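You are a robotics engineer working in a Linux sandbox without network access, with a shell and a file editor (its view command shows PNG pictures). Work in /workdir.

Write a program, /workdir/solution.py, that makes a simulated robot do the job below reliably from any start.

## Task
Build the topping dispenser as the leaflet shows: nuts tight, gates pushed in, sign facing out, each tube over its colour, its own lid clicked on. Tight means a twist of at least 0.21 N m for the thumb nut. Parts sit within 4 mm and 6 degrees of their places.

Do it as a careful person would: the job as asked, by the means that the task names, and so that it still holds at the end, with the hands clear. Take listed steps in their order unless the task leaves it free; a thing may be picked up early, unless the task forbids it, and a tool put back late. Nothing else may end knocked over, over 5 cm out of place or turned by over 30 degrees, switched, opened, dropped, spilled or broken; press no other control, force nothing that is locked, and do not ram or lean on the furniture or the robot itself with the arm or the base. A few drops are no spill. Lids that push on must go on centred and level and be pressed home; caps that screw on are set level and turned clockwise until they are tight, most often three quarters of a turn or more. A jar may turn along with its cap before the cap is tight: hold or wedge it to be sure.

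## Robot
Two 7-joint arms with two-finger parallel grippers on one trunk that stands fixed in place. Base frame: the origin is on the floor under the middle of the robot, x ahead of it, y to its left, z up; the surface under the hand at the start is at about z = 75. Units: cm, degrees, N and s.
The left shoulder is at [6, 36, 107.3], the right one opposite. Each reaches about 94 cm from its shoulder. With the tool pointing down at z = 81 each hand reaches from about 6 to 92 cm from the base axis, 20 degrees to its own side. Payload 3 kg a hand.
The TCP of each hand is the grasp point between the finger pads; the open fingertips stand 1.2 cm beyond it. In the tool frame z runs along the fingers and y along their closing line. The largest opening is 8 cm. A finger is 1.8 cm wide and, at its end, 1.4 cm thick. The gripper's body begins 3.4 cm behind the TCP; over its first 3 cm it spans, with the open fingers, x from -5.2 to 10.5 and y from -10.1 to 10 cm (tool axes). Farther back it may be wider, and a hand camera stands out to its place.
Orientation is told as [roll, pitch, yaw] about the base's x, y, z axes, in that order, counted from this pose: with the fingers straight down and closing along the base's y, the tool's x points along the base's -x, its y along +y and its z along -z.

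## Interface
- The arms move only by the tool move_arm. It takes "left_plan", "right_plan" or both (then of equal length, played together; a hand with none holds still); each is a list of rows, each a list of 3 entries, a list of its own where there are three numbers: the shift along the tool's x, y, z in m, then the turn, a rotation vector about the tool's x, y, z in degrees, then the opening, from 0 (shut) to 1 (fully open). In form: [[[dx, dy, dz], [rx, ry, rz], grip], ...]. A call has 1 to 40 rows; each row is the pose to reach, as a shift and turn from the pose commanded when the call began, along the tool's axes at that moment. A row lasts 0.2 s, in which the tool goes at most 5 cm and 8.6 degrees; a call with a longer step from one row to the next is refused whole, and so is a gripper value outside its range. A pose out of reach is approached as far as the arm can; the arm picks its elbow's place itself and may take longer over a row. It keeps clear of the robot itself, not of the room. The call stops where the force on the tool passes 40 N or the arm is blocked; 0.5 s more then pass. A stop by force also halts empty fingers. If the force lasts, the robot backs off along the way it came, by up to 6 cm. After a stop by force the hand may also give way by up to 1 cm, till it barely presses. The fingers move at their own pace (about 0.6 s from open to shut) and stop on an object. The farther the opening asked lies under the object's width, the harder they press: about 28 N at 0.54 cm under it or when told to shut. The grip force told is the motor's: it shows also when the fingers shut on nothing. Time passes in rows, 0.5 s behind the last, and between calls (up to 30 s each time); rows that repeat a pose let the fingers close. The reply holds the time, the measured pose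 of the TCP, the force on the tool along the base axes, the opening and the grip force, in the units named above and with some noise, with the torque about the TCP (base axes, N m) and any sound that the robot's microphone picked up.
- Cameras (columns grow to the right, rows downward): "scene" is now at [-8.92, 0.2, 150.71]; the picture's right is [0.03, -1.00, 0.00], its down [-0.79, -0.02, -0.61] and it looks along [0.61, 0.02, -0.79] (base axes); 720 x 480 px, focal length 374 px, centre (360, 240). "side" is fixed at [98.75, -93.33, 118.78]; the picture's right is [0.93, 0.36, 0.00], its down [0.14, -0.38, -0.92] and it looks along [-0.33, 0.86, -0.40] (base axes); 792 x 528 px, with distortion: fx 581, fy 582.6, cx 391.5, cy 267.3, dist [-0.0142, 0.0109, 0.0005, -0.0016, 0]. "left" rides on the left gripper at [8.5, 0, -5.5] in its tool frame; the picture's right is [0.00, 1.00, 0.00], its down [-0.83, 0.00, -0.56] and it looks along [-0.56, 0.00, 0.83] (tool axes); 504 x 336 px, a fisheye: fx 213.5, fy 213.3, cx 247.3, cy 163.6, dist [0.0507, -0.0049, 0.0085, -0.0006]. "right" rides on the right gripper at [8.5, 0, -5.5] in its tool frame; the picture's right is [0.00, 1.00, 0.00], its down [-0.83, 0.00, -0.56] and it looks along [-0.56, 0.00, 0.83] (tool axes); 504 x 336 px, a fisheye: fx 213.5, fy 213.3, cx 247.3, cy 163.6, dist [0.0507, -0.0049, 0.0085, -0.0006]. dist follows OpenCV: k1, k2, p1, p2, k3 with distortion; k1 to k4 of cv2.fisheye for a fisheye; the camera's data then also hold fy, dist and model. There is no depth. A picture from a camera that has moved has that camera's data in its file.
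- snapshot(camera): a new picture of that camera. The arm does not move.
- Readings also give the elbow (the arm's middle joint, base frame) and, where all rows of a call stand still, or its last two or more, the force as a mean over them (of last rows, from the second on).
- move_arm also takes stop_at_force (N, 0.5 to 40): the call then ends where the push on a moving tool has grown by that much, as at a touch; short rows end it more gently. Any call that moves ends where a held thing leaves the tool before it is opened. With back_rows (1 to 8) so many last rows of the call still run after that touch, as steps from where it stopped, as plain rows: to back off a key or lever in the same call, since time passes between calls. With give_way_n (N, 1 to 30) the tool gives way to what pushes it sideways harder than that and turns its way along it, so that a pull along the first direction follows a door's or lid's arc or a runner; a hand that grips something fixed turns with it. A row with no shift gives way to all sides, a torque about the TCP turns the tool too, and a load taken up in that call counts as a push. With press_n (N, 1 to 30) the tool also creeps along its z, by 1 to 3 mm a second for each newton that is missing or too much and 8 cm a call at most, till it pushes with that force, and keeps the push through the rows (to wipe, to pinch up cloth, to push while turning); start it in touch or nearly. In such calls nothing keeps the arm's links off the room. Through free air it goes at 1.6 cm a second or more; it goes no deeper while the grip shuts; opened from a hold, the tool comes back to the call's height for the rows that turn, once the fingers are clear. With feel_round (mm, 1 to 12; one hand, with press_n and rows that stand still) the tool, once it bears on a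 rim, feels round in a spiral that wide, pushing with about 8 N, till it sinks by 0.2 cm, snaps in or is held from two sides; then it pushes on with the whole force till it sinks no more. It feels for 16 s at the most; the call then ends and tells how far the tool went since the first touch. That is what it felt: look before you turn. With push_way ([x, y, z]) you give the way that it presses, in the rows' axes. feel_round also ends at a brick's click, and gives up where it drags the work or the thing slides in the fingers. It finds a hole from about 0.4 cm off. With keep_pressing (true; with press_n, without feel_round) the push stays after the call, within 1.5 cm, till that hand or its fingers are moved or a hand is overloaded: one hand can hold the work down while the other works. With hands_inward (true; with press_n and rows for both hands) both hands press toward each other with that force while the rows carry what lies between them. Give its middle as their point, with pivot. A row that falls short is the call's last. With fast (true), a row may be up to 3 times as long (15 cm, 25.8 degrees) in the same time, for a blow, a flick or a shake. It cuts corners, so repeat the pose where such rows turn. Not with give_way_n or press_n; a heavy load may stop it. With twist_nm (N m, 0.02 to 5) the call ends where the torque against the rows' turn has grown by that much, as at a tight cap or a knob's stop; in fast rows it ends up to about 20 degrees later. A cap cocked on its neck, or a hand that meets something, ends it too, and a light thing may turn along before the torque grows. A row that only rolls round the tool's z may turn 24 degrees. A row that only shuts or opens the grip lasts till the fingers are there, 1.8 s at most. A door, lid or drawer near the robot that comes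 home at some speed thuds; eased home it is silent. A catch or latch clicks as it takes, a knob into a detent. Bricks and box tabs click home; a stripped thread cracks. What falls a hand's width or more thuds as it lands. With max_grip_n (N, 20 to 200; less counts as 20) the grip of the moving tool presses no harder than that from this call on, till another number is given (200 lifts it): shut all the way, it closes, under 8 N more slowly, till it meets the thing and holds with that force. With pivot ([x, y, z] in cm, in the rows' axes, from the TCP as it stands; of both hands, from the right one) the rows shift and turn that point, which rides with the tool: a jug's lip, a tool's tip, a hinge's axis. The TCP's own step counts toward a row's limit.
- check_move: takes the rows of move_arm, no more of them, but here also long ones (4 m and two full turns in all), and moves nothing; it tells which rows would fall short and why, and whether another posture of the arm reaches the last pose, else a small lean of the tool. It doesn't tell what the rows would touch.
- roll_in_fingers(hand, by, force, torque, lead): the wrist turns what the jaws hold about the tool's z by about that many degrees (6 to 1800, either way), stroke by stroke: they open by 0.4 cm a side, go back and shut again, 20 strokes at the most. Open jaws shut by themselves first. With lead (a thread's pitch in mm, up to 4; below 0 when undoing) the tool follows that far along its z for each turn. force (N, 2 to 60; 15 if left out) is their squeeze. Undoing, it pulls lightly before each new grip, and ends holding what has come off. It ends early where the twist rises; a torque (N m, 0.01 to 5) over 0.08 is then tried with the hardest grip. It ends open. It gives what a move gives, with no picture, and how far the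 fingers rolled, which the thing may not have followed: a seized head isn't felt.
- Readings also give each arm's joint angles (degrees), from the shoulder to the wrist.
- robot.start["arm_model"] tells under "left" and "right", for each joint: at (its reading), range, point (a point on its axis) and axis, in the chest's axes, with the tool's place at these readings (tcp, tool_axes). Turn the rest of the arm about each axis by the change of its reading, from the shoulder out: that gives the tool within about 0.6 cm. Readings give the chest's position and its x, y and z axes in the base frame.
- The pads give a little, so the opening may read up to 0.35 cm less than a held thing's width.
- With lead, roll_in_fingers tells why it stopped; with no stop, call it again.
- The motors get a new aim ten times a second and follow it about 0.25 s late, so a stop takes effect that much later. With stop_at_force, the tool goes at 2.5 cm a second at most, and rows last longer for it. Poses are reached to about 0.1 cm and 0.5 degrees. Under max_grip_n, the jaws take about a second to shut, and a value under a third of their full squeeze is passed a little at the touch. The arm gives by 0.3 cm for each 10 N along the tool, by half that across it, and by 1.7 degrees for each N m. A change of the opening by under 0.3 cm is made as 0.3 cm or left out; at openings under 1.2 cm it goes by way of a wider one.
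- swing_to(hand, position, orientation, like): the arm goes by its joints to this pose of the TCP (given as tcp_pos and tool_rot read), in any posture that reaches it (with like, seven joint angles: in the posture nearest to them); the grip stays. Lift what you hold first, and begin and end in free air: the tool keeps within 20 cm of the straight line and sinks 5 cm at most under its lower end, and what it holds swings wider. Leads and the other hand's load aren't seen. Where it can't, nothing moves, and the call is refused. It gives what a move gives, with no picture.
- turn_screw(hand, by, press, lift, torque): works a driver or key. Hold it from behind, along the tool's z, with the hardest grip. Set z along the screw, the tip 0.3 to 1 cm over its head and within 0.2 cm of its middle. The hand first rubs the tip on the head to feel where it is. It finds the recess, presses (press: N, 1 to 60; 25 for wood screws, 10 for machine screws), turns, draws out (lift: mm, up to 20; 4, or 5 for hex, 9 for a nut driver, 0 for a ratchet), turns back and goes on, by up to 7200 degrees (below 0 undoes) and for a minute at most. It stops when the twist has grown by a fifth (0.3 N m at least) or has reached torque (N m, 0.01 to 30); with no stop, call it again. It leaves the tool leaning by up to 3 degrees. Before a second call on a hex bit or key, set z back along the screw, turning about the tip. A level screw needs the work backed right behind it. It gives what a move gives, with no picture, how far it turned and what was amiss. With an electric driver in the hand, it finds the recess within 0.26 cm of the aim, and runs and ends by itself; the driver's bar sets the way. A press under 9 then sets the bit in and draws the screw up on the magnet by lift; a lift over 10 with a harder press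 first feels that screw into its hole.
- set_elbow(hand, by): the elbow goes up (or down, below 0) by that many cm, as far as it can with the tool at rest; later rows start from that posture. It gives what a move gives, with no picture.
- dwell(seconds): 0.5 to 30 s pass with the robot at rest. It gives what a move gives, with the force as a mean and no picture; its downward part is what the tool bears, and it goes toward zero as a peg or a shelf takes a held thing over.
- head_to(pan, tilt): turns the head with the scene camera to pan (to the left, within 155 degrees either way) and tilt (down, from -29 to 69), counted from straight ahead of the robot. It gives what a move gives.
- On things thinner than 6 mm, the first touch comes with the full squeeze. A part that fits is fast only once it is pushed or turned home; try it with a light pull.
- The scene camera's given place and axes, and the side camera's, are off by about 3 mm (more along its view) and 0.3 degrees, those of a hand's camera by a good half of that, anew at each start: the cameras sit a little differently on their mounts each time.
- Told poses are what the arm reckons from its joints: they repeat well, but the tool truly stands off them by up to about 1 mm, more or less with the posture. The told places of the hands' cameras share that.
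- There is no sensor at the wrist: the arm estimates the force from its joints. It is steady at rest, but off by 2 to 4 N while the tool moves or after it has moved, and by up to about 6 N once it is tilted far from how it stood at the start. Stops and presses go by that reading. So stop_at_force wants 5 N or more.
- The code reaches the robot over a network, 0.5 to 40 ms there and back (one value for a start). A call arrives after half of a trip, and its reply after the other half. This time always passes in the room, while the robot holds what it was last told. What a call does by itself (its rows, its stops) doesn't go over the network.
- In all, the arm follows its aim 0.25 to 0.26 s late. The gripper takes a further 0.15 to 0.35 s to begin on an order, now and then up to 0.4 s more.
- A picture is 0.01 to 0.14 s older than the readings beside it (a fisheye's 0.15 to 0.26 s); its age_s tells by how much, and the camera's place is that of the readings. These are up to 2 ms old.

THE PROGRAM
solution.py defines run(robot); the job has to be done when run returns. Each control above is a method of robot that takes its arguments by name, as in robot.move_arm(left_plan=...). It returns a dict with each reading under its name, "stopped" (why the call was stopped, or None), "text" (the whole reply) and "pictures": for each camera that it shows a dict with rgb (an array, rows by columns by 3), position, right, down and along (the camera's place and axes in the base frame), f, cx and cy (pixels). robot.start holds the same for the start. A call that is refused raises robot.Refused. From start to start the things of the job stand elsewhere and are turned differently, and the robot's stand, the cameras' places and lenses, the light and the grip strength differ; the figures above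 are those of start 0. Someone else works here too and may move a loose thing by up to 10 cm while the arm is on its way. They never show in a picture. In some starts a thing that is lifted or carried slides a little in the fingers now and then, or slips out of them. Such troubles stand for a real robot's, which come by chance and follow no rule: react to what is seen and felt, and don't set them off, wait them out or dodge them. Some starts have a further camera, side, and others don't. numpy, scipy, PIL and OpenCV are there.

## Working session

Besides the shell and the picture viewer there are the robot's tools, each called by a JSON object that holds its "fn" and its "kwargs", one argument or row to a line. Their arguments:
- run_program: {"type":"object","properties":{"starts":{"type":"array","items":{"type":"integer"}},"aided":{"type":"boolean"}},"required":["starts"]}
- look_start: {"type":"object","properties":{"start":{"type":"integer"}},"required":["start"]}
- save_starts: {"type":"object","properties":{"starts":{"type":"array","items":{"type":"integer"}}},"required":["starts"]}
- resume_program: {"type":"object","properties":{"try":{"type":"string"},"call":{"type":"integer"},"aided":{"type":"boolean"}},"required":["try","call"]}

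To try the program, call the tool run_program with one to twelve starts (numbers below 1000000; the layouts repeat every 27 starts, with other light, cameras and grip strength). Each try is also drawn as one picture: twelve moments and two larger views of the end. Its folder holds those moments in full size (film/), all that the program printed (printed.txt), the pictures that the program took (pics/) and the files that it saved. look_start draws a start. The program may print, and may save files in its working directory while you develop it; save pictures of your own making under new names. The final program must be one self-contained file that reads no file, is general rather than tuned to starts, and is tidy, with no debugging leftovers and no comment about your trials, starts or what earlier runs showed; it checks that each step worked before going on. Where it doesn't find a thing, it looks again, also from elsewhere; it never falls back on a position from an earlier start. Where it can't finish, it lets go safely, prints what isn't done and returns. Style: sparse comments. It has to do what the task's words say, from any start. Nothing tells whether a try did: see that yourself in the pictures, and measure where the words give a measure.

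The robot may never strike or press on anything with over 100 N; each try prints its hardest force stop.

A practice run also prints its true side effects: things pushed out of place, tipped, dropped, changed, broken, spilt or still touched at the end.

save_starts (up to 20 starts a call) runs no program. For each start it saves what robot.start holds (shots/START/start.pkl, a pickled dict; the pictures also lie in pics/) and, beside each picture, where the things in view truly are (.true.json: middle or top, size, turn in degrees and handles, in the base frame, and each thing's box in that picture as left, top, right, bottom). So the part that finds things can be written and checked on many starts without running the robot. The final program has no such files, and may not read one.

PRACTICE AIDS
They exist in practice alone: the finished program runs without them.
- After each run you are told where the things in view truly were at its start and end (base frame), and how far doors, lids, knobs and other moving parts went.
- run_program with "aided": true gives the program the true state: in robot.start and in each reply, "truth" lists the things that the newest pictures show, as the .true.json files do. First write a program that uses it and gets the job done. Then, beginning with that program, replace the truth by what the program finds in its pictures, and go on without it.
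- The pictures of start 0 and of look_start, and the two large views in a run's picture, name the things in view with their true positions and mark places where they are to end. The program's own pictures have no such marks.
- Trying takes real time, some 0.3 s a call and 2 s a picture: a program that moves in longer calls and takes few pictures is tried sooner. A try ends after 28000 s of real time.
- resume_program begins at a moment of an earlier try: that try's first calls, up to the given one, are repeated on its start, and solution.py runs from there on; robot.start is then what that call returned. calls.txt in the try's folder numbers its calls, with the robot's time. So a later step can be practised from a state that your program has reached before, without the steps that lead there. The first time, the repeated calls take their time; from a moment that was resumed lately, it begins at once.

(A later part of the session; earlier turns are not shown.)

```bash
cd /workdir && cat src/50_arm.py
```

```text
# ---------------------------------------------------------------- arms

FINGERS_DOWN = np.diag([-1.0, 1.0, -1.0, 1.0])
UPPER_ARM, FOREARM, FOREARM_KINK = 32.66, 39.28, np.radians(12.1)
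WRIST_OFFSET, FLANGE_TO_TCP = 8.8, 21.0
FOREARM_BALLS = np.array([(0, 0, 5.7), (0, 4, 5.7), (0, 8, 6), (5, 9, 4.8), (10, 8, 4.6), (15, 6.5, 5), (19, 3.5, 6.2),
                          (23, 0, 6.5), (29, 0, 6.5)])  # back from the wrist, toward the side link, radius
ARM_BALLS = 18
JOINT_MARGINS = (8, 8, 8, 2, 8, 8, 6)
RISES = np.array([0, 3, 6, 10, 15, 21, 28])
FULLY_OPEN, FINGERTIP = 8.0, 1.2
GENTLE, FIRM = 20, 200
PICTURE_AGE = 0.4


def pointing_down(position, yaw=0.0, pitch=0.0, roll=0.0):
    return shift(*position) @ turn(z=yaw) @ turn(y=pitch) @ turn(x=roll) @ FINGERS_DOWN


def lean_of(tool):
    return 180 - tilt_of(tool)


def balls(points, radius):
    return np.column_stack([points, np.full(len(points), radius)])


@lru_cache(maxsize=None)
def hand_balls(gap):
    """The hand and the last link as balls (x, y, z, radius) in the tool frame."""
    body = [Box(span(2.2), span(10), (-5, -3.5)), Box(span(2.9), span(10), (-10.5, -5.5)),
            Box((-5.1, -3), span(1.5), (-7.7, -4.1)), Box((7.5, 10.4), span(1.4), (-8, -4.7)),
            Box((3, 8), span(1), (-10, -7.5))]
    parts = [balls(solid.skin(1.0), 0.3) for solid in body]
    for side in SIDES:
        for thickness, z in ((1.4, (-0.9, 1.2)), (1.9, (-1.9, -1.3)), (2.5, (-3.4, -2.2))):
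            parts.append(balls(Box(span(0.9), (side * gap / 2, side * (gap / 2 + thickness)), z).skin(0.5), 0))
    parts += [balls([(0, 0, z) for z in (-13, -17, -21, -25)], 5), balls([(-5, 5 * side, -12.6) for side in SIDES], 2.5)]
    return np.vstack(parts)


def coarse(own):
    """Fewer and larger balls for an arm."""
    return np.vstack([own[:-ARM_BALLS:7] + (0, 0, 0, 0.5), own[-ARM_BALLS:]])


def clearance(first, second):
    return (cdist(first[:, :3], second[:, :3]) - first[:, 3:] - second[:, 3]).min()


def over_table(own):
    return (own[:, 2] - own[:, 3]).min() - TABLE_Z


class Hand:
    """One arm: its readings, what it holds and where it can go."""

    def __init__(self, rig, name):
        self.rig, self.name = rig, name
        self.side = 1 if name == "left" else -1
        self.shoulder = np.array(rig.reply["chest position"]) + (6, 36 * self.side, 0)
        self.opening = FULLY_OPEN
        picture, told = rig.reply["pictures"][name], np.eye(4)
        told[:3] = np.column_stack([picture[key] for key in ("right", "down", "along", "position")])
        self.mount = inverse(self.pose) @ told
        self.grey = self.load = self.hold = self.grip = None
        self.failures, self.alone = [], {self: np.eye(4)}
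        self.model = {key: np.array(value, float) for key, value in rig.robot.start["arm_model"][name].items()}

    def reading(self, key):
        return np.array(self.rig.reply[f"{self.name}_{key}"], float)

    @property
    def pose(self):
        roll, pitch, yaw = self.reading("tool_rot")
        return pointing_down(self.reading("tcp_pos"), yaw, pitch, roll)

    @property
    def gap(self):
        return float(self.reading("finger_gap"))

    @property
    def rest(self):
        outward = self.side * self.rig.bench.table.pose[1, 3] + TABLE_HALF[1] - 16
        return pointing_down((46, self.side * np.clip(outward, 37, 50), 112))

    def posture(self, pose):
        """The joint angles with the elbow up, the slack to their limits, and the elbow, wrist and forearm axis."""
        along = pose[:3, 2]
        flange = pose[:3, 3] - FLANGE_TO_TCP * along
        crank = unit((flange - self.shoulder) * (1, 1, 0))
        for _ in range(3):
            offset = flange - WRIST_OFFSET * crank - self.shoulder
            reach, out = np.linalg.norm(offset), unit(offset * (1, 1, 0))
            corner = np.arccos(np.clip((FOREARM ** 2 + reach ** 2 - UPPER_ARM ** 2) / (2 * FOREARM * reach), -1, 1))
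            dip = corner - np.arcsin(offset[2] / reach)
            bend = np.arctan2(-along[2], along @ out) - dip - FOREARM_KINK
            slope = dip + FOREARM_KINK + min(bend - 0.2, 0)
            forearm = np.cos(slope) * out - np.sin(slope) * UP
            crank = unit(forearm - along * (forearm @ along))
        wrist = self.shoulder + offset
        elbow = wrist + FOREARM * (np.sin(dip) * UP - np.cos(dip) * out)
        left = np.array([-out[1], out[0], 0])
        lift = np.degrees(np.arctan2((elbow - self.shoulder) @ out, elbow[2] - self.shoulder[2])) - 14.6
        twist = np.degrees(np.arctan2(along @ left, -along @ (np.sin(slope) * out + np.cos(slope) * UP)))
        roll = np.degrees(np.arctan2(-crank @ pose[:3, 1], -crank @ pose[:3, 0]))
        joints = [-self.side * np.degrees(np.arctan2(out[1], out[0])), lift, 0, 90 + np.degrees(slope) - lift,
                  -self.side * twist, np.degrees(np.arccos(forearm @ along)), wrapped(self.side * roll + 45) - 45]
        slack = min(71.7 - reach, reach - 23.5, (np.degrees(bend) - 10) / 3, (80 - abs(twist)) / 5,
                    (140 - joints[5]) / 3, (154 - abs(joints[6] + 45)) / 4)
        return joints, slack, (elbow, wrist, forearm)

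    def slack(self, pose):
        return self.posture(pose)[1]

    def chain(self, joints):
        """The tool's pose, and a point and the axis of each joint."""
        frame, points, axes = shift(*self.rig.reply["chest position"]), [], []
        for point, axis, angle in zip(self.model["point"], self.model["axis"], joints - self.model["at"]):
            points.append(apply(frame, point))
            axes.append(frame[:3, :3] @ axis)
            frame = frame @ shift(*point) @ turn(*axis * angle) @ shift(*-point)
        tool = shift(*self.model["tcp"])
        tool[:3, :3] = self.model["tool_axes"].T
        return frame @ tool, np.array(points), np.array(axes)

    def follow(self, path):
        """The arm's places along a path as the robot's least joint motion leads it, or None near a limit.

        At a joint's limit the robot would throw its elbow aside.
        """
        joints, arms = self.reading("joint angles"), []
        if max(apart(self.pose, path[0])) > 10:
            joints = np.array(self.posture(path[0])[0])
        low, high = self.model["range"].T
        margins = np.minimum(JOINT_MARGINS, np.minimum(joints - low, high - joints) - 1.5).clip(-0.5)
        for pose in path:
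            for _ in range(2 if arms else 6):
                tool, points, axes = self.chain(joints)
                jacobian = np.vstack([np.radians(np.cross(axes, tool[:3, 3] - points)).T, axes.T])
                joints = joints + jacobian.T @ np.linalg.solve(jacobian @ jacobian.T + 1e-4 * np.eye(6),
                                                               difference(tool, pose))
            if (np.minimum(joints - low, high - joints) < margins).any():
                return None
            arms.append((points[3], points[4], axes[4] * np.sign(axes[4] @ (points[4] - points[3]))))
        return arms

    def balls(self, pose, gap, arm=None):
        elbow, wrist, forearm = arm or self.posture(pose)[2]
        aside = self.side * unit(np.cross(pose[:3, 2], forearm))
        link = np.column_stack([wrist + FOREARM_BALLS[:, :2] @ [-forearm, aside], FOREARM_BALLS[:, 2]])
        hand = hand_balls(round(gap, 1)).copy()
        hand[:, :3] = apply(pose, hand[:, :3])
        return np.vstack([hand, link, balls(elbow + np.outer((-5, 0, 5), unit(np.cross(wrist - elbow, forearm))), 7.3)])


class Rig:
    """The robot: its plain moves, its pictures and its ways round the things on the bench."""

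    def __init__(self, robot):
        self.robot, self.reply = robot, dict(robot.start)
        self.hands = [Hand(self, "left"), Hand(self, "right")]
        self.bench, self.lost, self.heard = None, [], ""

    def other(self, hand):
        return self.hands[hand is self.hands[0]]

    def call(self, control, **arguments):
        try:
            reply = getattr(self.robot, control)(**arguments)
        except self.robot.Refused as refusal:
            raise Trouble(f"{control} was refused: {refusal}") from None
        self.reply.update(reply)
        self.heard += "".join(line for line in reply["text"].splitlines() if line.startswith("heard"))
        for hand in self.hands:
            if hand.load:
                self.bench.relocate(hand.load, hand.pose @ hand.hold)
        return reply

    def plans(self, paths):
        length, plans = max(map(len, paths.values())), {}
        for hand, path in paths.items():
            back = inverse(hand.pose)
            steps = [back @ path[min(k, len(path) - 1)] for k in range(length)]
            plans[f"{hand.name}_plan"] = [[(step[:3, 3] / 100).tolist(), rotvec(step).tolist(),
                                           float(np.clip(hand.opening / FULLY_OPEN, 0, 1))] for step in steps]
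        return plans

    def safe(self, hand, path, room):
        """Whether a path keeps the joints off their limits and the arm off the tall things."""
        arms = hand.follow(path)
        if not arms or not self.bench:
            return bool(arms)
        rooms = [self.rooms(hand.balls(pose, 0, arm)[-ARM_BALLS:], self.bench.tall).min() for pose, arm in zip(path, arms)]
        return min(rooms) > min(room, rooms[0] - 0.2)

    def play(self, paths, **options):
        """Runs the hands along their paths. Tells whether a touch that was asked for has ended the move."""
        for hand, path in paths.items():
            if not self.safe(hand, [hand.pose] + path, 0.2):
                self.raise_elbow(hand, 0.5)
                if not self.safe(hand, [hand.pose] + path, -0.4):
                    hand.failures.append(path[-1])
                    raise Trouble("a move wouldn't be safe for the arm")
        for first in range(0, max(map(len, paths.values())), 40):
            part = {hand: path[first:first + 40] or [hand.pose] for hand, path in paths.items()}
            reply = self.call("move_arm", **self.plans(part), **options)
            stopped = reply["stopped"]
            for hand in paths:
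                if hand.load and (hand.gap < 0.35 * hand.grip.width or "left the tool" in (stopped or "")):
                    self.lost.append(hand.load)
                    hand.load = None
                    raise Trouble(f"the {self.lost[-1].kind.name} has slipped")
            if "out of reach" in reply["text"]:
                raise Trouble("a pose was out of reach")
            if stopped and not options:
                raise Trouble(f"a move was stopped: {stopped}")
            if stopped:
                return True
        return False

    def move(self, hand, goal, step=2.5, **options):
        return self.play({hand: between(hand.pose, goal, step, 7)}, **options)

    def settle_at(self, hand, goal, points=((0, 0, 0),), way=UP):
        """Moves to a pose, and again till some points in the tool frame are on their lines along the way."""
        for tolerance in (0.05, 0.05, 0.06, 0.07, 0.08, 0.1):
            self.move(hand, goal)
            error = np.linalg.norm(np.cross(apply(hand.pose, points) - apply(goal, points), way), axis=1).max()
            if error < tolerance:
                break
        if tolerance > 0.07: log("   settle", tolerance, error)  #DEV

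    def set_jaws(self, hand, opening, squeeze=FIRM):
        hand.opening = min(opening, FULLY_OPEN)
        self.play({hand: [hand.pose] * 3}, max_grip_n=squeeze)

    def carry(self, team, path, **options):
        return self.play({hand: [pose @ offset for pose in path] for hand, offset in team.items()}, **options)

    def look(self, hand):
        time.sleep(PICTURE_AGE)
        picture = self.call("snapshot", camera=hand.name)["pictures"][hand.name]
        view = View(picture, hand.pose, hand.mount, hand.gap, hand.grey)
        view.carried = [(hand.load.kind.shape, hand.load.pose)] if hand.load else []
        return view

    def rooms(self, own, things):
        """The distances of some balls, up to 3 cm, from each thing. Those of the fingers count threefold."""
        rooms = np.full(len(things), 3.0)
        for k, thing in enumerate(things):
            offsets = own[:, :3] - thing.centre
            near = own[np.einsum("ij,ij->i", offsets, offsets) < (thing.kind.shape.radius + own[:, 3] + 3) ** 2]
            if len(near):
                rooms[k] = ((thing.distance(near[:, :3]) - near[:, 3]) * np.where(near[:, 3], 1, 3)).min(initial=3)
        return rooms

    def arms_apart(self, poses):
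        return clearance(*[coarse(hand.balls(poses.get(hand, hand.pose), hand.opening)) for hand in self.hands])

    def route(self, team, start, goal, load=None, hold=np.eye(4)):
        """A frame's way up, across and down that keeps clear of everything, or None.

        The team tells where each tool is in that frame, and the hold where the load is.
        """
        carried = [load, *self.bench.riders(load)] if load else []
        things = [self.bench.wall, *self.bench.others(*carried)]
        cargo = np.vstack([np.zeros((0, 3))] + [apply(hold @ inverse(load.pose), thing.surface(300)) for thing in carried])

        def room(pose, arms):
            tools = {hand: pose @ offset for hand, offset in team.items()}
            own = [hand.balls(tools[hand], max(hand.gap, hand.opening), arm) for hand, arm in zip(team, arms)]
            return min(*self.rooms(np.vstack(own + [balls(apply(pose, cargo), 0.01)]), things), self.arms_apart(tools))

        def slack(pose):
            return min(hand.slack(pose @ offset) for hand, offset in team.items())

        def rise(pose, height):
            way = between(pose, raised(pose, max(height - pose[2, 3], 0)), 2.6 * pace, 7)
            return list(itertools.takewhile(lambda each: slack(each) > least_slack + 0.1, [pose] + way))

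        lowest = TABLE_Z + (2 + max(pose[2, 3] - apply(pose, cargo)[:, 2].min() for pose in (start, goal)) if load else 12)
        least_slack, pace = min(0, slack(start) - 0.2, slack(goal) - 0.2), 1 / len(team)
        home = np.mean([hand.shoulder[:2] for hand in team], axis=0) * 0.6 + (56, 0)
        for detour, height, long_way in itertools.product((0, 0.4, 1), lowest + RISES, (0, 1)):
            up, down = rise(start, height), rise(goal, height)[::-1]
            across = between(up[-1], down[0], (2.8 if detour else 3.8) * pace, 7.5 * pace, long_way)
            if detour:
                bulge = ((*home, height) - across[len(across) // 2][:3, 3]) * (detour, detour, 1)
                across += [across[-1]] * int(np.linalg.norm(bulge) * 2 - len(across))
                across = [shift(*bulge * np.sin(np.pi * k / len(across))) @ pose for k, pose in enumerate(across, 1)]
            up, down = up[1:], down[1:]
            path = [start] + up + across + down
            if all(slack(pose) > least_slack for pose in path):
                arms = [hand.follow([pose @ offset for pose in path]) for hand, offset in team.items()]
                if all(arms):
                    states = list(zip(path, zip(*arms)))
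                    first, top, over, last = [room(*states[k]) for k in (0, len(up), -len(down) - 1, -1)]
                    needs = ([min(0.2, first - 0.3)] * len(up) + [np.clip(min(top, over) - 0.3, 0.2, 1.2)] * len(across)
                             + [np.clip(last - 0.3, 0, 0.2)] * len(down))
                    if all(room(*state) > need for state, need in zip(states[1:], needs)):
                        return path[1:]
        return None

    def stops(self, hand, start, goal, load=None, hold=np.eye(4)):
        """The poses at which a hand halts on its way to a goal, to bring its elbow up again, or None."""
        for stops in ([goal], [raised(goal, 11), goal], [raised(start, 11), raised(goal, 11), goal], [hand.rest, goal]):
            if all(hand.slack(stop) > 0 for stop in stops[:-1]) and all(
                    self.route(hand.alone, *leg, load, hold) for leg in zip([start] + stops, stops)):
                return stops
        return None

    def raise_elbow(self, hand, tolerance=3):
        upright = hand.posture(hand.pose)[2]
        if (np.linalg.norm(hand.chain(hand.reading("joint angles"))[1][3] - upright[0]) > tolerance
                and self.rooms(hand.balls(hand.pose, 0)[-ARM_BALLS:], [self.bench.wall, *self.bench.things]).min() > 0.5):
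            self.call("set_elbow", hand=hand.name, by=15)
            log("   elbow", hand.chain(hand.reading("joint angles"))[1][3] - upright[0], hand.reading("joint angles"))  #DEV

    def travel(self, hand, goal, opening=None):
        self.raise_elbow(hand)
        for stop in self.stops(hand, hand.pose, goal, hand.load, hand.hold) or [goal]:
            path = self.route(hand.alone, hand.pose, stop, hand.load, hand.hold)
            if path is None:
                raise Trouble(f"the {hand.name} hand has no free way")
            self.play({hand: path + [stop]})
            self.raise_elbow(hand)
        if opening not in (None, hand.opening):
            self.set_jaws(hand, opening)

    def park(self, hand):
        if max(apart(hand.pose, hand.rest)) > 3:
            self.travel(hand, hand.rest)
        if np.abs(hand.reading("joint angles") - hand.posture(hand.rest)[0]).max() > 15:
            self.straighten(hand, hand.rest[:3, 3])

    def straighten(self, hand, position):
        """Points the tool straight down in free air, with the elbow up."""
        self.call("swing_to", hand=hand.name, position=position.tolist(), orientation=[0, 0, 0],
                  like=[float(angle) for angle in hand.posture(pointing_down(position))[0]])

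    def make_ready(self, hand):
        """Gets the other arm out of the way, and straightens this one if its elbow has wandered."""
        self.park(self.other(hand))
        if abs(hand.reading("joint angles")[2]) > 25:
            self.park(hand)
```

```bash
cd /workdir && cat src/60_plan.py
```

```text
# ---------------------------------------------------------------- planning

PITCHES = [0] + [side * angle for angle in (10, 15, 20, 30, 38, 45, 52, 60, 75, 90, 105, 120, 135, 150) for side in SIDES]
FURNITURE = (LEAFLET, EASEL_FOOT, RACK, HOLDER, SIGN)
IN_CLIPS = shift(0, CLIP_Y, BASE_TOP)
SIGN_SPAN, SIGN_LEAN, SIGN_SPLAY = 14.15, 23, 6
BRACES = ((PITCH, ROW_Y, 13.9, 0), (14.3, -4.6, BASE_TOP, 0.3), (POST_X, ROW_Y, 12.4, 1.5))  # x, y, z and a cost
BRACE_GAP = 1.5
POST_GRIP_Z, POST_WIDTH, FRICTION_RADIUS = 8.9, 1.8, 13.6


@dataclass
class Seat:
    """Where a part belongs on its parent, how deep it goes in along which of its axes, and how much of that is stiff."""
    parent: Thing
    offset: np.ndarray
    depth: float
    stiff: float = 0.0
    axis: tuple = (0, 0, -1)
    gripping: bool = False
    hands: list = None

    def pose(self, short=0.0):
        return self.parent.pose @ self.offset @ shift(*-short * np.array(self.axis))

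    @property
    def way(self):
        return self.pose()[:3, :3] @ self.axis


@dataclass
class Grasp:
    """A way to bring a part to a goal: take is the tool in the part's frame, hold the part in the tool's."""
    cost: float
    hand: Hand
    grip: Grip
    take: np.ndarray
    hold: np.ndarray
    goal: np.ndarray


class Site:
    """A pose in which a part is taken or put, with the best tool pose there for each way of holding it."""

    def __init__(self, rig, thing, pose, most_lean=50, ignored=(), foreseen=()):
        self.rig, self.part, self.most_lean = rig, Thing(thing.kind, pose), most_lean
        self.things = [rig.bench.wall, *rig.bench.others(thing, *rig.bench.riders(thing), *ignored), *foreseen]
        self.hands, self.run_up, self.exact = rig.hands, [np.zeros(3)], False
        self.stance = lru_cache(maxsize=None)(self.stance)

    def strain(self, hand, tool):
        if lean_of(tool) > self.most_lean + 3 or hand not in self.hands:
            return np.inf
        joints, slack = hand.posture(tool)[:2]
        if slack < 0.4 or (slack := min(slack, hand.slack(raised(tool, 12)))) < 0.4:
            return np.inf
        failures = [angle for distance, angle in (apart(pose, tool) for pose in hand.failures) if distance < 3]
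        if len(failures) > 2:
            return np.inf
        return ((lean_of(tool) / 20) ** 2 + 1.5 / (slack + 0.5) + abs(joints[6]) / 400
                + max(-hand.side * tool[1, 3], 0) / 20 + sum(1 + 5 * ramp(angle, 90, 0) for angle in failures))

    def crowding(self, hand, tool, gap):
        own = hand.balls(tool, gap)
        if over_table(own) < 0.1 or self.rig.rooms(own, [self.part])[0] < 0.1:
            return np.inf
        own = np.vstack([own + (*offset, 0) for offset in self.run_up])
        rooms = self.rig.rooms(own, self.things)
        other = self.rig.other(hand)
        if rooms.min() < 0.35 or self.rig.arms_apart({hand: raised(tool, 20), other: other.rest}) < 2:
            return np.inf
        above = np.vstack([coarse(own) + (0, 0, height, 0) for height in range(0, 26, 3)])
        approach = self.rig.rooms(above, self.rig.bench.every(LEAFLET)).min()
        return np.inf if approach < 0.2 else (np.maximum(2 - rooms, 0) ** 2).sum() + (3 - approach) ** 2 / 2

    def stance(self, hand, grip, yaw, pitch):
        hold = pointing_down(grip.centre, yaw, pitch)
        tools = [self.part.pose @ symmetry @ hold for symmetry in self.part.kind.symmetries]
        best = np.inf, None
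        if not grip.pitches[0] <= pitch <= grip.pitches[1] or (grip.rough and self.exact):
            return best
        for strain, k in sorted((self.strain(hand, tool), k) for k, tool in enumerate(tools)):
            if strain >= best[0]:
                break
            cost = strain + self.crowding(hand, tools[k], grip.width + grip.play)
            if cost < best[0]:
                best = cost, tools[k]
        return best

    def open_to(self, hand):
        return any(self.stance(hand, grip, yaw, pitch)[1] is not None
                   for pitch in PITCHES for grip in self.part.kind.grips for yaw in grip.yaws)

    def open(self):
        return any(map(self.open_to, self.hands))


def post_of(stand, side):
    return apply(stand, (side * POST_X, ROW_Y, POST_GRIP_Z))


def swivelled(pose, pivot, angle):
    return shift(*pivot) @ turn(z=angle) @ shift(*-pivot) @ pose


def towed(stand, side, goal):
    """The stand's poses as one post is drawn straight to where it is in the goal."""
    way, poses = post_of(goal, side) - post_of(stand, side), [stand]
    count = int(np.linalg.norm(way)) + 1
    for _ in range(count):
        post = post_of(poses[-1], side)
        lever = (post - poses[-1][:3, 3]) * (1, 1, 0)
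        spin = np.cross(lever, way / count)[2] / (FRICTION_RADIUS ** 2 + lever @ lever)
        poses.append(shift(*way / count) @ swivelled(poses[-1], post, np.degrees(spin)))
    return poses


def swung(stand, side, goal):
    """The stand's poses as one post is led round the other till the stand is turned like the goal."""
    angle = wrapped(yaw_of(goal) - yaw_of(stand))
    return [swivelled(stand, post_of(stand, -side), part) for part in np.linspace(0, angle, int(abs(angle) / 2) + 2)]


class Planner:
    """Chooses grasps, stopovers and the stand's place. It moves nothing."""

    def __init__(self, rig):
        self.rig, self.bench = rig, rig.bench
        self.dispenser = Thing(BUILT, self.bench.the(STAND).pose)

    def site(self, thing, pose=None, most_lean=50, **company):
        return Site(self.rig, thing, thing.pose if pose is None else pose, most_lean, **company)

    def shut_in(self, thing, stand):
        """Whether no hand will get at a thing when its turn comes, with the stand in this pose."""
        if thing.kind in (TRAY, BRIDGE, CUP) or np.linalg.norm(thing.centre - stand[:3, 3]) > 36:
            return False
        grown = [Thing(kind, stand) for kind in (STAND, HALF_BUILT if thing.kind in (NUT, VALVE, GATE) else BUILT)]
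        return not self.site(thing, None, 20 if thing.kind is HOLDER else 50, foreseen=grown,
                             ignored=[*self.bench.loose, self.bench.the(STAND)]).open()

    def target(self, thing, seat):
        site = self.site(thing, seat.pose(), 20)
        site.exact = True
        if seat.gripping:
            seat.hands = site.hands = seat.hands or self.pushers(thing, seat)
            site.run_up = np.outer(spread(-seat.depth - 1, 0, 2.1), seat.way)
        return site

    def pushers(self, thing, seat):
        """The hands that can push a part into its seat while the other one holds the stand."""
        grip, hands = thing.kind.grips[0], []
        for hand in self.rig.hands:
            tool = max((seat.pose() @ pointing_down(grip.centre, yaw) for yaw in grip.yaws), key=hand.slack)
            if any(True for _ in self.braces(self.rig.other(hand), seat, inverse(tool) @ seat.pose(), 1.3)):
                hands.append(hand)
        return hands or self.rig.hands

    def grasp(self, source, target):
        best = None
        for pitch, grip, hand in itertools.product(PITCHES, source.part.kind.grips, self.rig.hands):
            if abs(abs(pitch) - tilt_of(target.part.pose)) > target.most_lean + 3:
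                continue
            for yaw in grip.yaws:
                bound = (best.cost if best else 1000) - grip.cost
                if ((abs(pitch) - tilt_of(target.part.pose)) / 20) ** 2 < bound:
                    first, take = source.stance(hand, grip, yaw, pitch)
                    second, put = target.stance(hand, grip, yaw, pitch) if first < bound else (np.inf, None)
                    if first + second < bound:
                        best = Grasp(first + second + grip.cost, hand, grip, inverse(source.part.pose) @ take,
                                     inverse(put) @ target.part.pose, target.part.pose)
        return best

    def resting_places(self, thing, rest, near, reserved=(), teams=(), yaw_step=30):
        """Free poses on the table that a hand of each team reaches."""
        kind = thing.kind
        things = [self.bench.wall, *self.bench.others(thing), *reserved]
        for point in self.bench.free_spots(thing, near, reserved):
            if all(any(hand.slack(pointing_down(point + 4 * UP)) > 0.5 for hand in team) for team in teams):
                for yaw in range(0, max(kind.period, 1) if tilt_of(rest) < 1 else 360, yaw_step):
                    pose = shift(*point) @ turn(z=yaw) @ rest
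                    skin = apply(pose, thinned(kind.shape.skin, 150))
                    if on_table(self.bench.table, skin, 4) and self.rig.rooms(balls(skin, 0.01), things).min() > 1.5:
                        yield pose

    def righting(self, thing, site):
        """A move that leaves a tipped part less tipped where it lies."""
        kind, pose = thing.kind, site.part.pose
        for tilt in sorted({0, *kind.rights_itself, *(round(tilt_of(way)) for way in kind.tipped)}):
            if tilt < tilt_of(pose) - 20:
                goal = pose @ turn(*tilt_axis(pose) * (tilt - tilt_of(pose)))
                if grasp := self.grasp(site, self.site(thing, raised(kind.resting(goal), TABLE_Z))):
                    return grasp
        return None

    def stopover(self, thing, target=None, reserved=()):
        """A move to a place on the table from which the target is in reach, or where the part can be righted."""
        source, kind = self.site(thing), thing.kind
        teams = [[hand for hand in site.hands if site.open_to(hand)] for site in (source, target) if site]
        near = [thing.centre, target.part.centre if target else (55, thing.centre[1], TABLE_Z)]
        if tilt_of(thing.pose) > 20:
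            near += [(55, thing.centre[1] / 2, TABLE_Z)]
        foreseen = [] if target else [self.dispenser]
        leaning = [turn(*angle * tilt_axis(thing.pose)) for angle in kind.rights_itself]
        ways = [way for way in (*leaning, *kind.tipped) if tilt_of(way) < tilt_of(thing.pose) + 5]
        for rest in [np.eye(4), *map(kind.resting, ways)]:
            options = []
            for pose in itertools.islice(self.resting_places(thing, rest, near, reserved, teams), 400):
                site = self.site(thing, pose, foreseen=foreseen)
                first = second = self.grasp(source, site)
                if first and tilt_of(rest) > 40:
                    second = self.righting(thing, site)
                elif first and target and tilt_of(thing.pose) < 20:
                    second = self.grasp(site, target)
                if second:
                    options.append((first.cost + second.cost + 0.1 * len(options), first))
                if len(options) == 6:
                    break
            if options:
                return min(options, key=lambda option: option[0])[1]
        return None

    def parking(self, hand):
        """A free place on the table for a hand's load as it is held."""
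        thing = hand.load
        rests = [np.eye(4), *map(thing.kind.resting, thing.kind.tipped)]
        for rest in sorted(rests, key=lambda rest: lean_of(rest @ inverse(hand.hold))):
            for pose in itertools.islice(self.resting_places(thing, rest, [thing.centre], teams=[[hand]]), 400):
                for symmetry in thing.kind.symmetries:
                    site, tool = self.site(thing, pose @ symmetry), pose @ symmetry @ inverse(hand.hold)
                    if site.strain(hand, tool) < np.inf and site.crowding(hand, raised(tool, 0.3), hand.gap + 1) < 5:
                        return pose @ symmetry
        raise Trouble(f"there is no place to put the {thing.kind.name} down")

    def crowders(self, thing):
        """The fewest loose neighbours that have to go before a thing can be taken."""
        near = sorted((other for other in self.bench.loose if other is not thing),
                      key=lambda other: np.linalg.norm(other.centre - thing.centre) - other.kind.shape.radius)
        groups = (group for count in range(4) for group in itertools.combinations(near[:5], count))
        return next((group for group in groups if self.site(thing, ignored=group).open()), ())

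    def braces(self, hand, seat, hold, least_room):
        """Poses in which a hand's fingertips bear on the dispenser, clear of the other hand as it fills a seat."""
        rig, stand = self.rig, self.bench.the(STAND).pose
        start, end = [seat.pose(short) @ inverse(hold) for short in (seat.depth + 1.5, -0.5)]
        push = [raised(start, 6), start, *between(start, end, 3.6, 5), raised(end, 4)]
        pusher = np.vstack([coarse(rig.other(hand).balls(tool, 5)) for tool in push])
        middle, options = apply(inverse(stand), end[:3, 3])[0], []
        for (x, y, z, cost), side, yaw, pitch in itertools.product(BRACES, SIDES, range(0, 360, 30), range(-60, 61, 15)):
            tool = stand @ pointing_down((side * x, y, z), yaw, pitch) @ shift(0.9 * np.sign(pitch), 0, -FINGERTIP)
            if min(hand.slack(tool), hand.slack(raised(tool, 8))) > 1 and abs(side * x - middle) > 3:
                own = np.vstack([coarse(hand.balls(raised(tool, height), BRACE_GAP)) for height in (0, 3)])
                if (room := min(clearance(own, pusher), 4)) > least_room:
                    lever = 3 * (abs(side * x - middle) > 16)
                    options.append((cost + lever + 6 / room + (pitch / 45) ** 2 + 1 / hand.slack(tool), tool))
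        for _, tool in sorted(options, key=lambda option: option[0]):
            own = hand.balls(raised(tool, 0.4), BRACE_GAP)
            if min(over_table(own), *rig.rooms(own, [self.bench.wall, *self.bench.things])) > 0.9:
                yield tool

    def sign_team(self, stand, wider=0.0):
        """The tools in the sign's frame as the backs of two open fingers press on its ends, clear of the bridge."""
        ends = {hand: hand.side * np.sign(stand[1, 0]) for hand in self.rig.hands}
        return {hand: pointing_down((end * (SIGN_SPAN + wider), -1.25, 2.75), 90 - end * SIGN_SPLAY, -SIGN_LEAN)
                for hand, end in ends.items()}

    def stand_slack(self, stand):
        """The least reach that the arms have to spare in the steps, with the stand in this pose."""
        slack = min(hand.slack(raised(stand @ IN_CLIPS @ offset, height))
                    for hand, offset in self.sign_team(stand).items() for height in (0, 8))
        for x, z in itertools.product((-POST_X, 0, POST_X), (4, 30)):
            if slack > 0:
                tool = pointing_down(apply(stand, (x, 0, z)))
                slack = min(slack, max(hand.slack(tool) for hand in self.rig.hands) - 2)
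        return slack

    def roomy(self, stand, room):
        tools = {hand: stand @ IN_CLIPS @ offset for hand, offset in self.sign_team(stand).items()}
        own = np.vstack([hand.balls(tool, FULLY_OPEN) for hand, tool in tools.items()])
        things = [self.bench.wall, *self.bench.every(LEAFLET, RACK)]
        turning = np.vstack([circle(*post_of(stand, side) + 7 * UP, 10.8, 2)[:, :3] for side in SIDES])
        return (self.rig.rooms(np.vstack([own, balls(turning, 0.1)]), things).min() > room
                and self.rig.arms_apart(tools) > 1 + room)

    def post_grip(self, poses, side):
        """A hand and its path that lead a post through the stand's poses, closing along the way."""
        posts = np.array([post_of(pose, side) for pose in poses])
        headings = [np.degrees(np.arctan2(y, x)) for x, y, _ in np.gradient(posts, axis=0)]
        things = [self.bench.wall, *self.bench.every(*FURNITURE, TUBE)]
        for pitch, hand, yaw in itertools.product((0, -15, 15, -30, 30), self.rig.hands, (-90, 90)):
            path = [pointing_down(post, heading + yaw, pitch) for post, heading in zip(posts, headings)]
            checked = path[::3] + [path[-1], raised(path[0], 8), raised(path[-1], 8)]
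            if (all(hand.slack(tool) > 0.8 for tool in checked)
                    and all(self.rig.rooms(hand.balls(tool, 4), things).min() > 0.8 for tool in checked)):
                return hand, path
        return None, None

    def in_the_way(self, poses, margin=1.5):
        things = self.bench.others(self.bench.the(STAND))
        skins = [thing.surface(int(12 * thing.kind.shape.radius)) for thing in things]
        points, base = np.vstack(skins), STAND.shape.solids[0]
        room = np.min([base.distance(apply(inverse(pose), points) * (1, 1, 0)) for pose in poses[::-3]], axis=0)
        owners = np.repeat(np.arange(len(things)), list(map(len, skins)))
        before = base.distance(apply(inverse(poses[0]), points) * (1, 1, 0))
        return [things[k] for k in np.unique(owners[room < np.minimum(margin, before - 0.2)])]

    def stand_move(self):
        """The post to draw first, the goal, the poses on the way and the parts to clear, for the easiest move."""
        stand = self.bench.the(STAND).pose

        def length(goal):
            return sum(np.linalg.norm(post_of(goal, side) - post_of(stand, side)) for side in SIDES)

        goals = [shift(x, y, stand[2, 3]) @ turn(z=side * 90 + yaw) for x in np.arange(45, 77, 1.5)
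                 for y in range(-24, 25, 2) for side in SIDES for yaw in range(-30, 31, 10)]
        least, best = np.inf, None
        for goal in sorted(goals, key=length):
            if length(goal) >= least:
                break
            if self.stand_slack(goal) < 2 or not self.roomy(goal, 1.5):
                continue
            for side in SIDES:
                first = towed(stand, side, goal)
                second = swung(first[-1], -side, goal)
                blocking = self.in_the_way(first + second)
                cost = length(goal) + sum(np.inf if thing.kind in FURNITURE else 5 + 2 * thing.kind.shape.radius
                                          for thing in blocking)
                if (cost < least and self.post_grip(first, side)[0] and self.post_grip(second, -side)[0]
                        and not self.shut_in(self.bench.the(HOLDER), goal)):
                    least, best = cost, (side, goal, first + second, blocking)
        if best is None:
            raise Trouble("there is no place for the stand")
        return best

    def sign_in_reach(self, sign, pose, margin=1.2):
        """Whether both hands can take the sign in this pose and bring it over the clips."""
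        stand = self.bench.the(STAND).pose
        team, things = self.sign_team(stand), [self.bench.wall, *self.bench.others(*self.bench.every(SIGN, HOLDER))]
        tools = {hand: pose @ offset for hand, offset in self.sign_team(stand, 1).items()}
        return (all(hand.slack(raised(tool, height)) > margin for hand, tool in tools.items() for height in (0, 6))
                and all(self.rig.rooms(hand.balls(tool, FULLY_OPEN), things).min() > margin for hand, tool in tools.items())
                and self.rig.arms_apart(tools) > 1.5 + margin
                and self.rig.route(team, raised(pose, 2), raised(stand @ IN_CLIPS, 3), sign) is not None)

    def holder_move(self, holder, sign):
        """A move of the holder that brings the sign within reach of both hands."""
        source = self.site(holder, most_lean=20)
        for pose in self.resting_places(holder, np.eye(4), [holder.centre], yaw_step=15):
            if self.sign_in_reach(sign, pose @ IN_HOLDER) and (grasp := self.grasp(source, self.site(holder, pose))):
                return grasp
        return None
```

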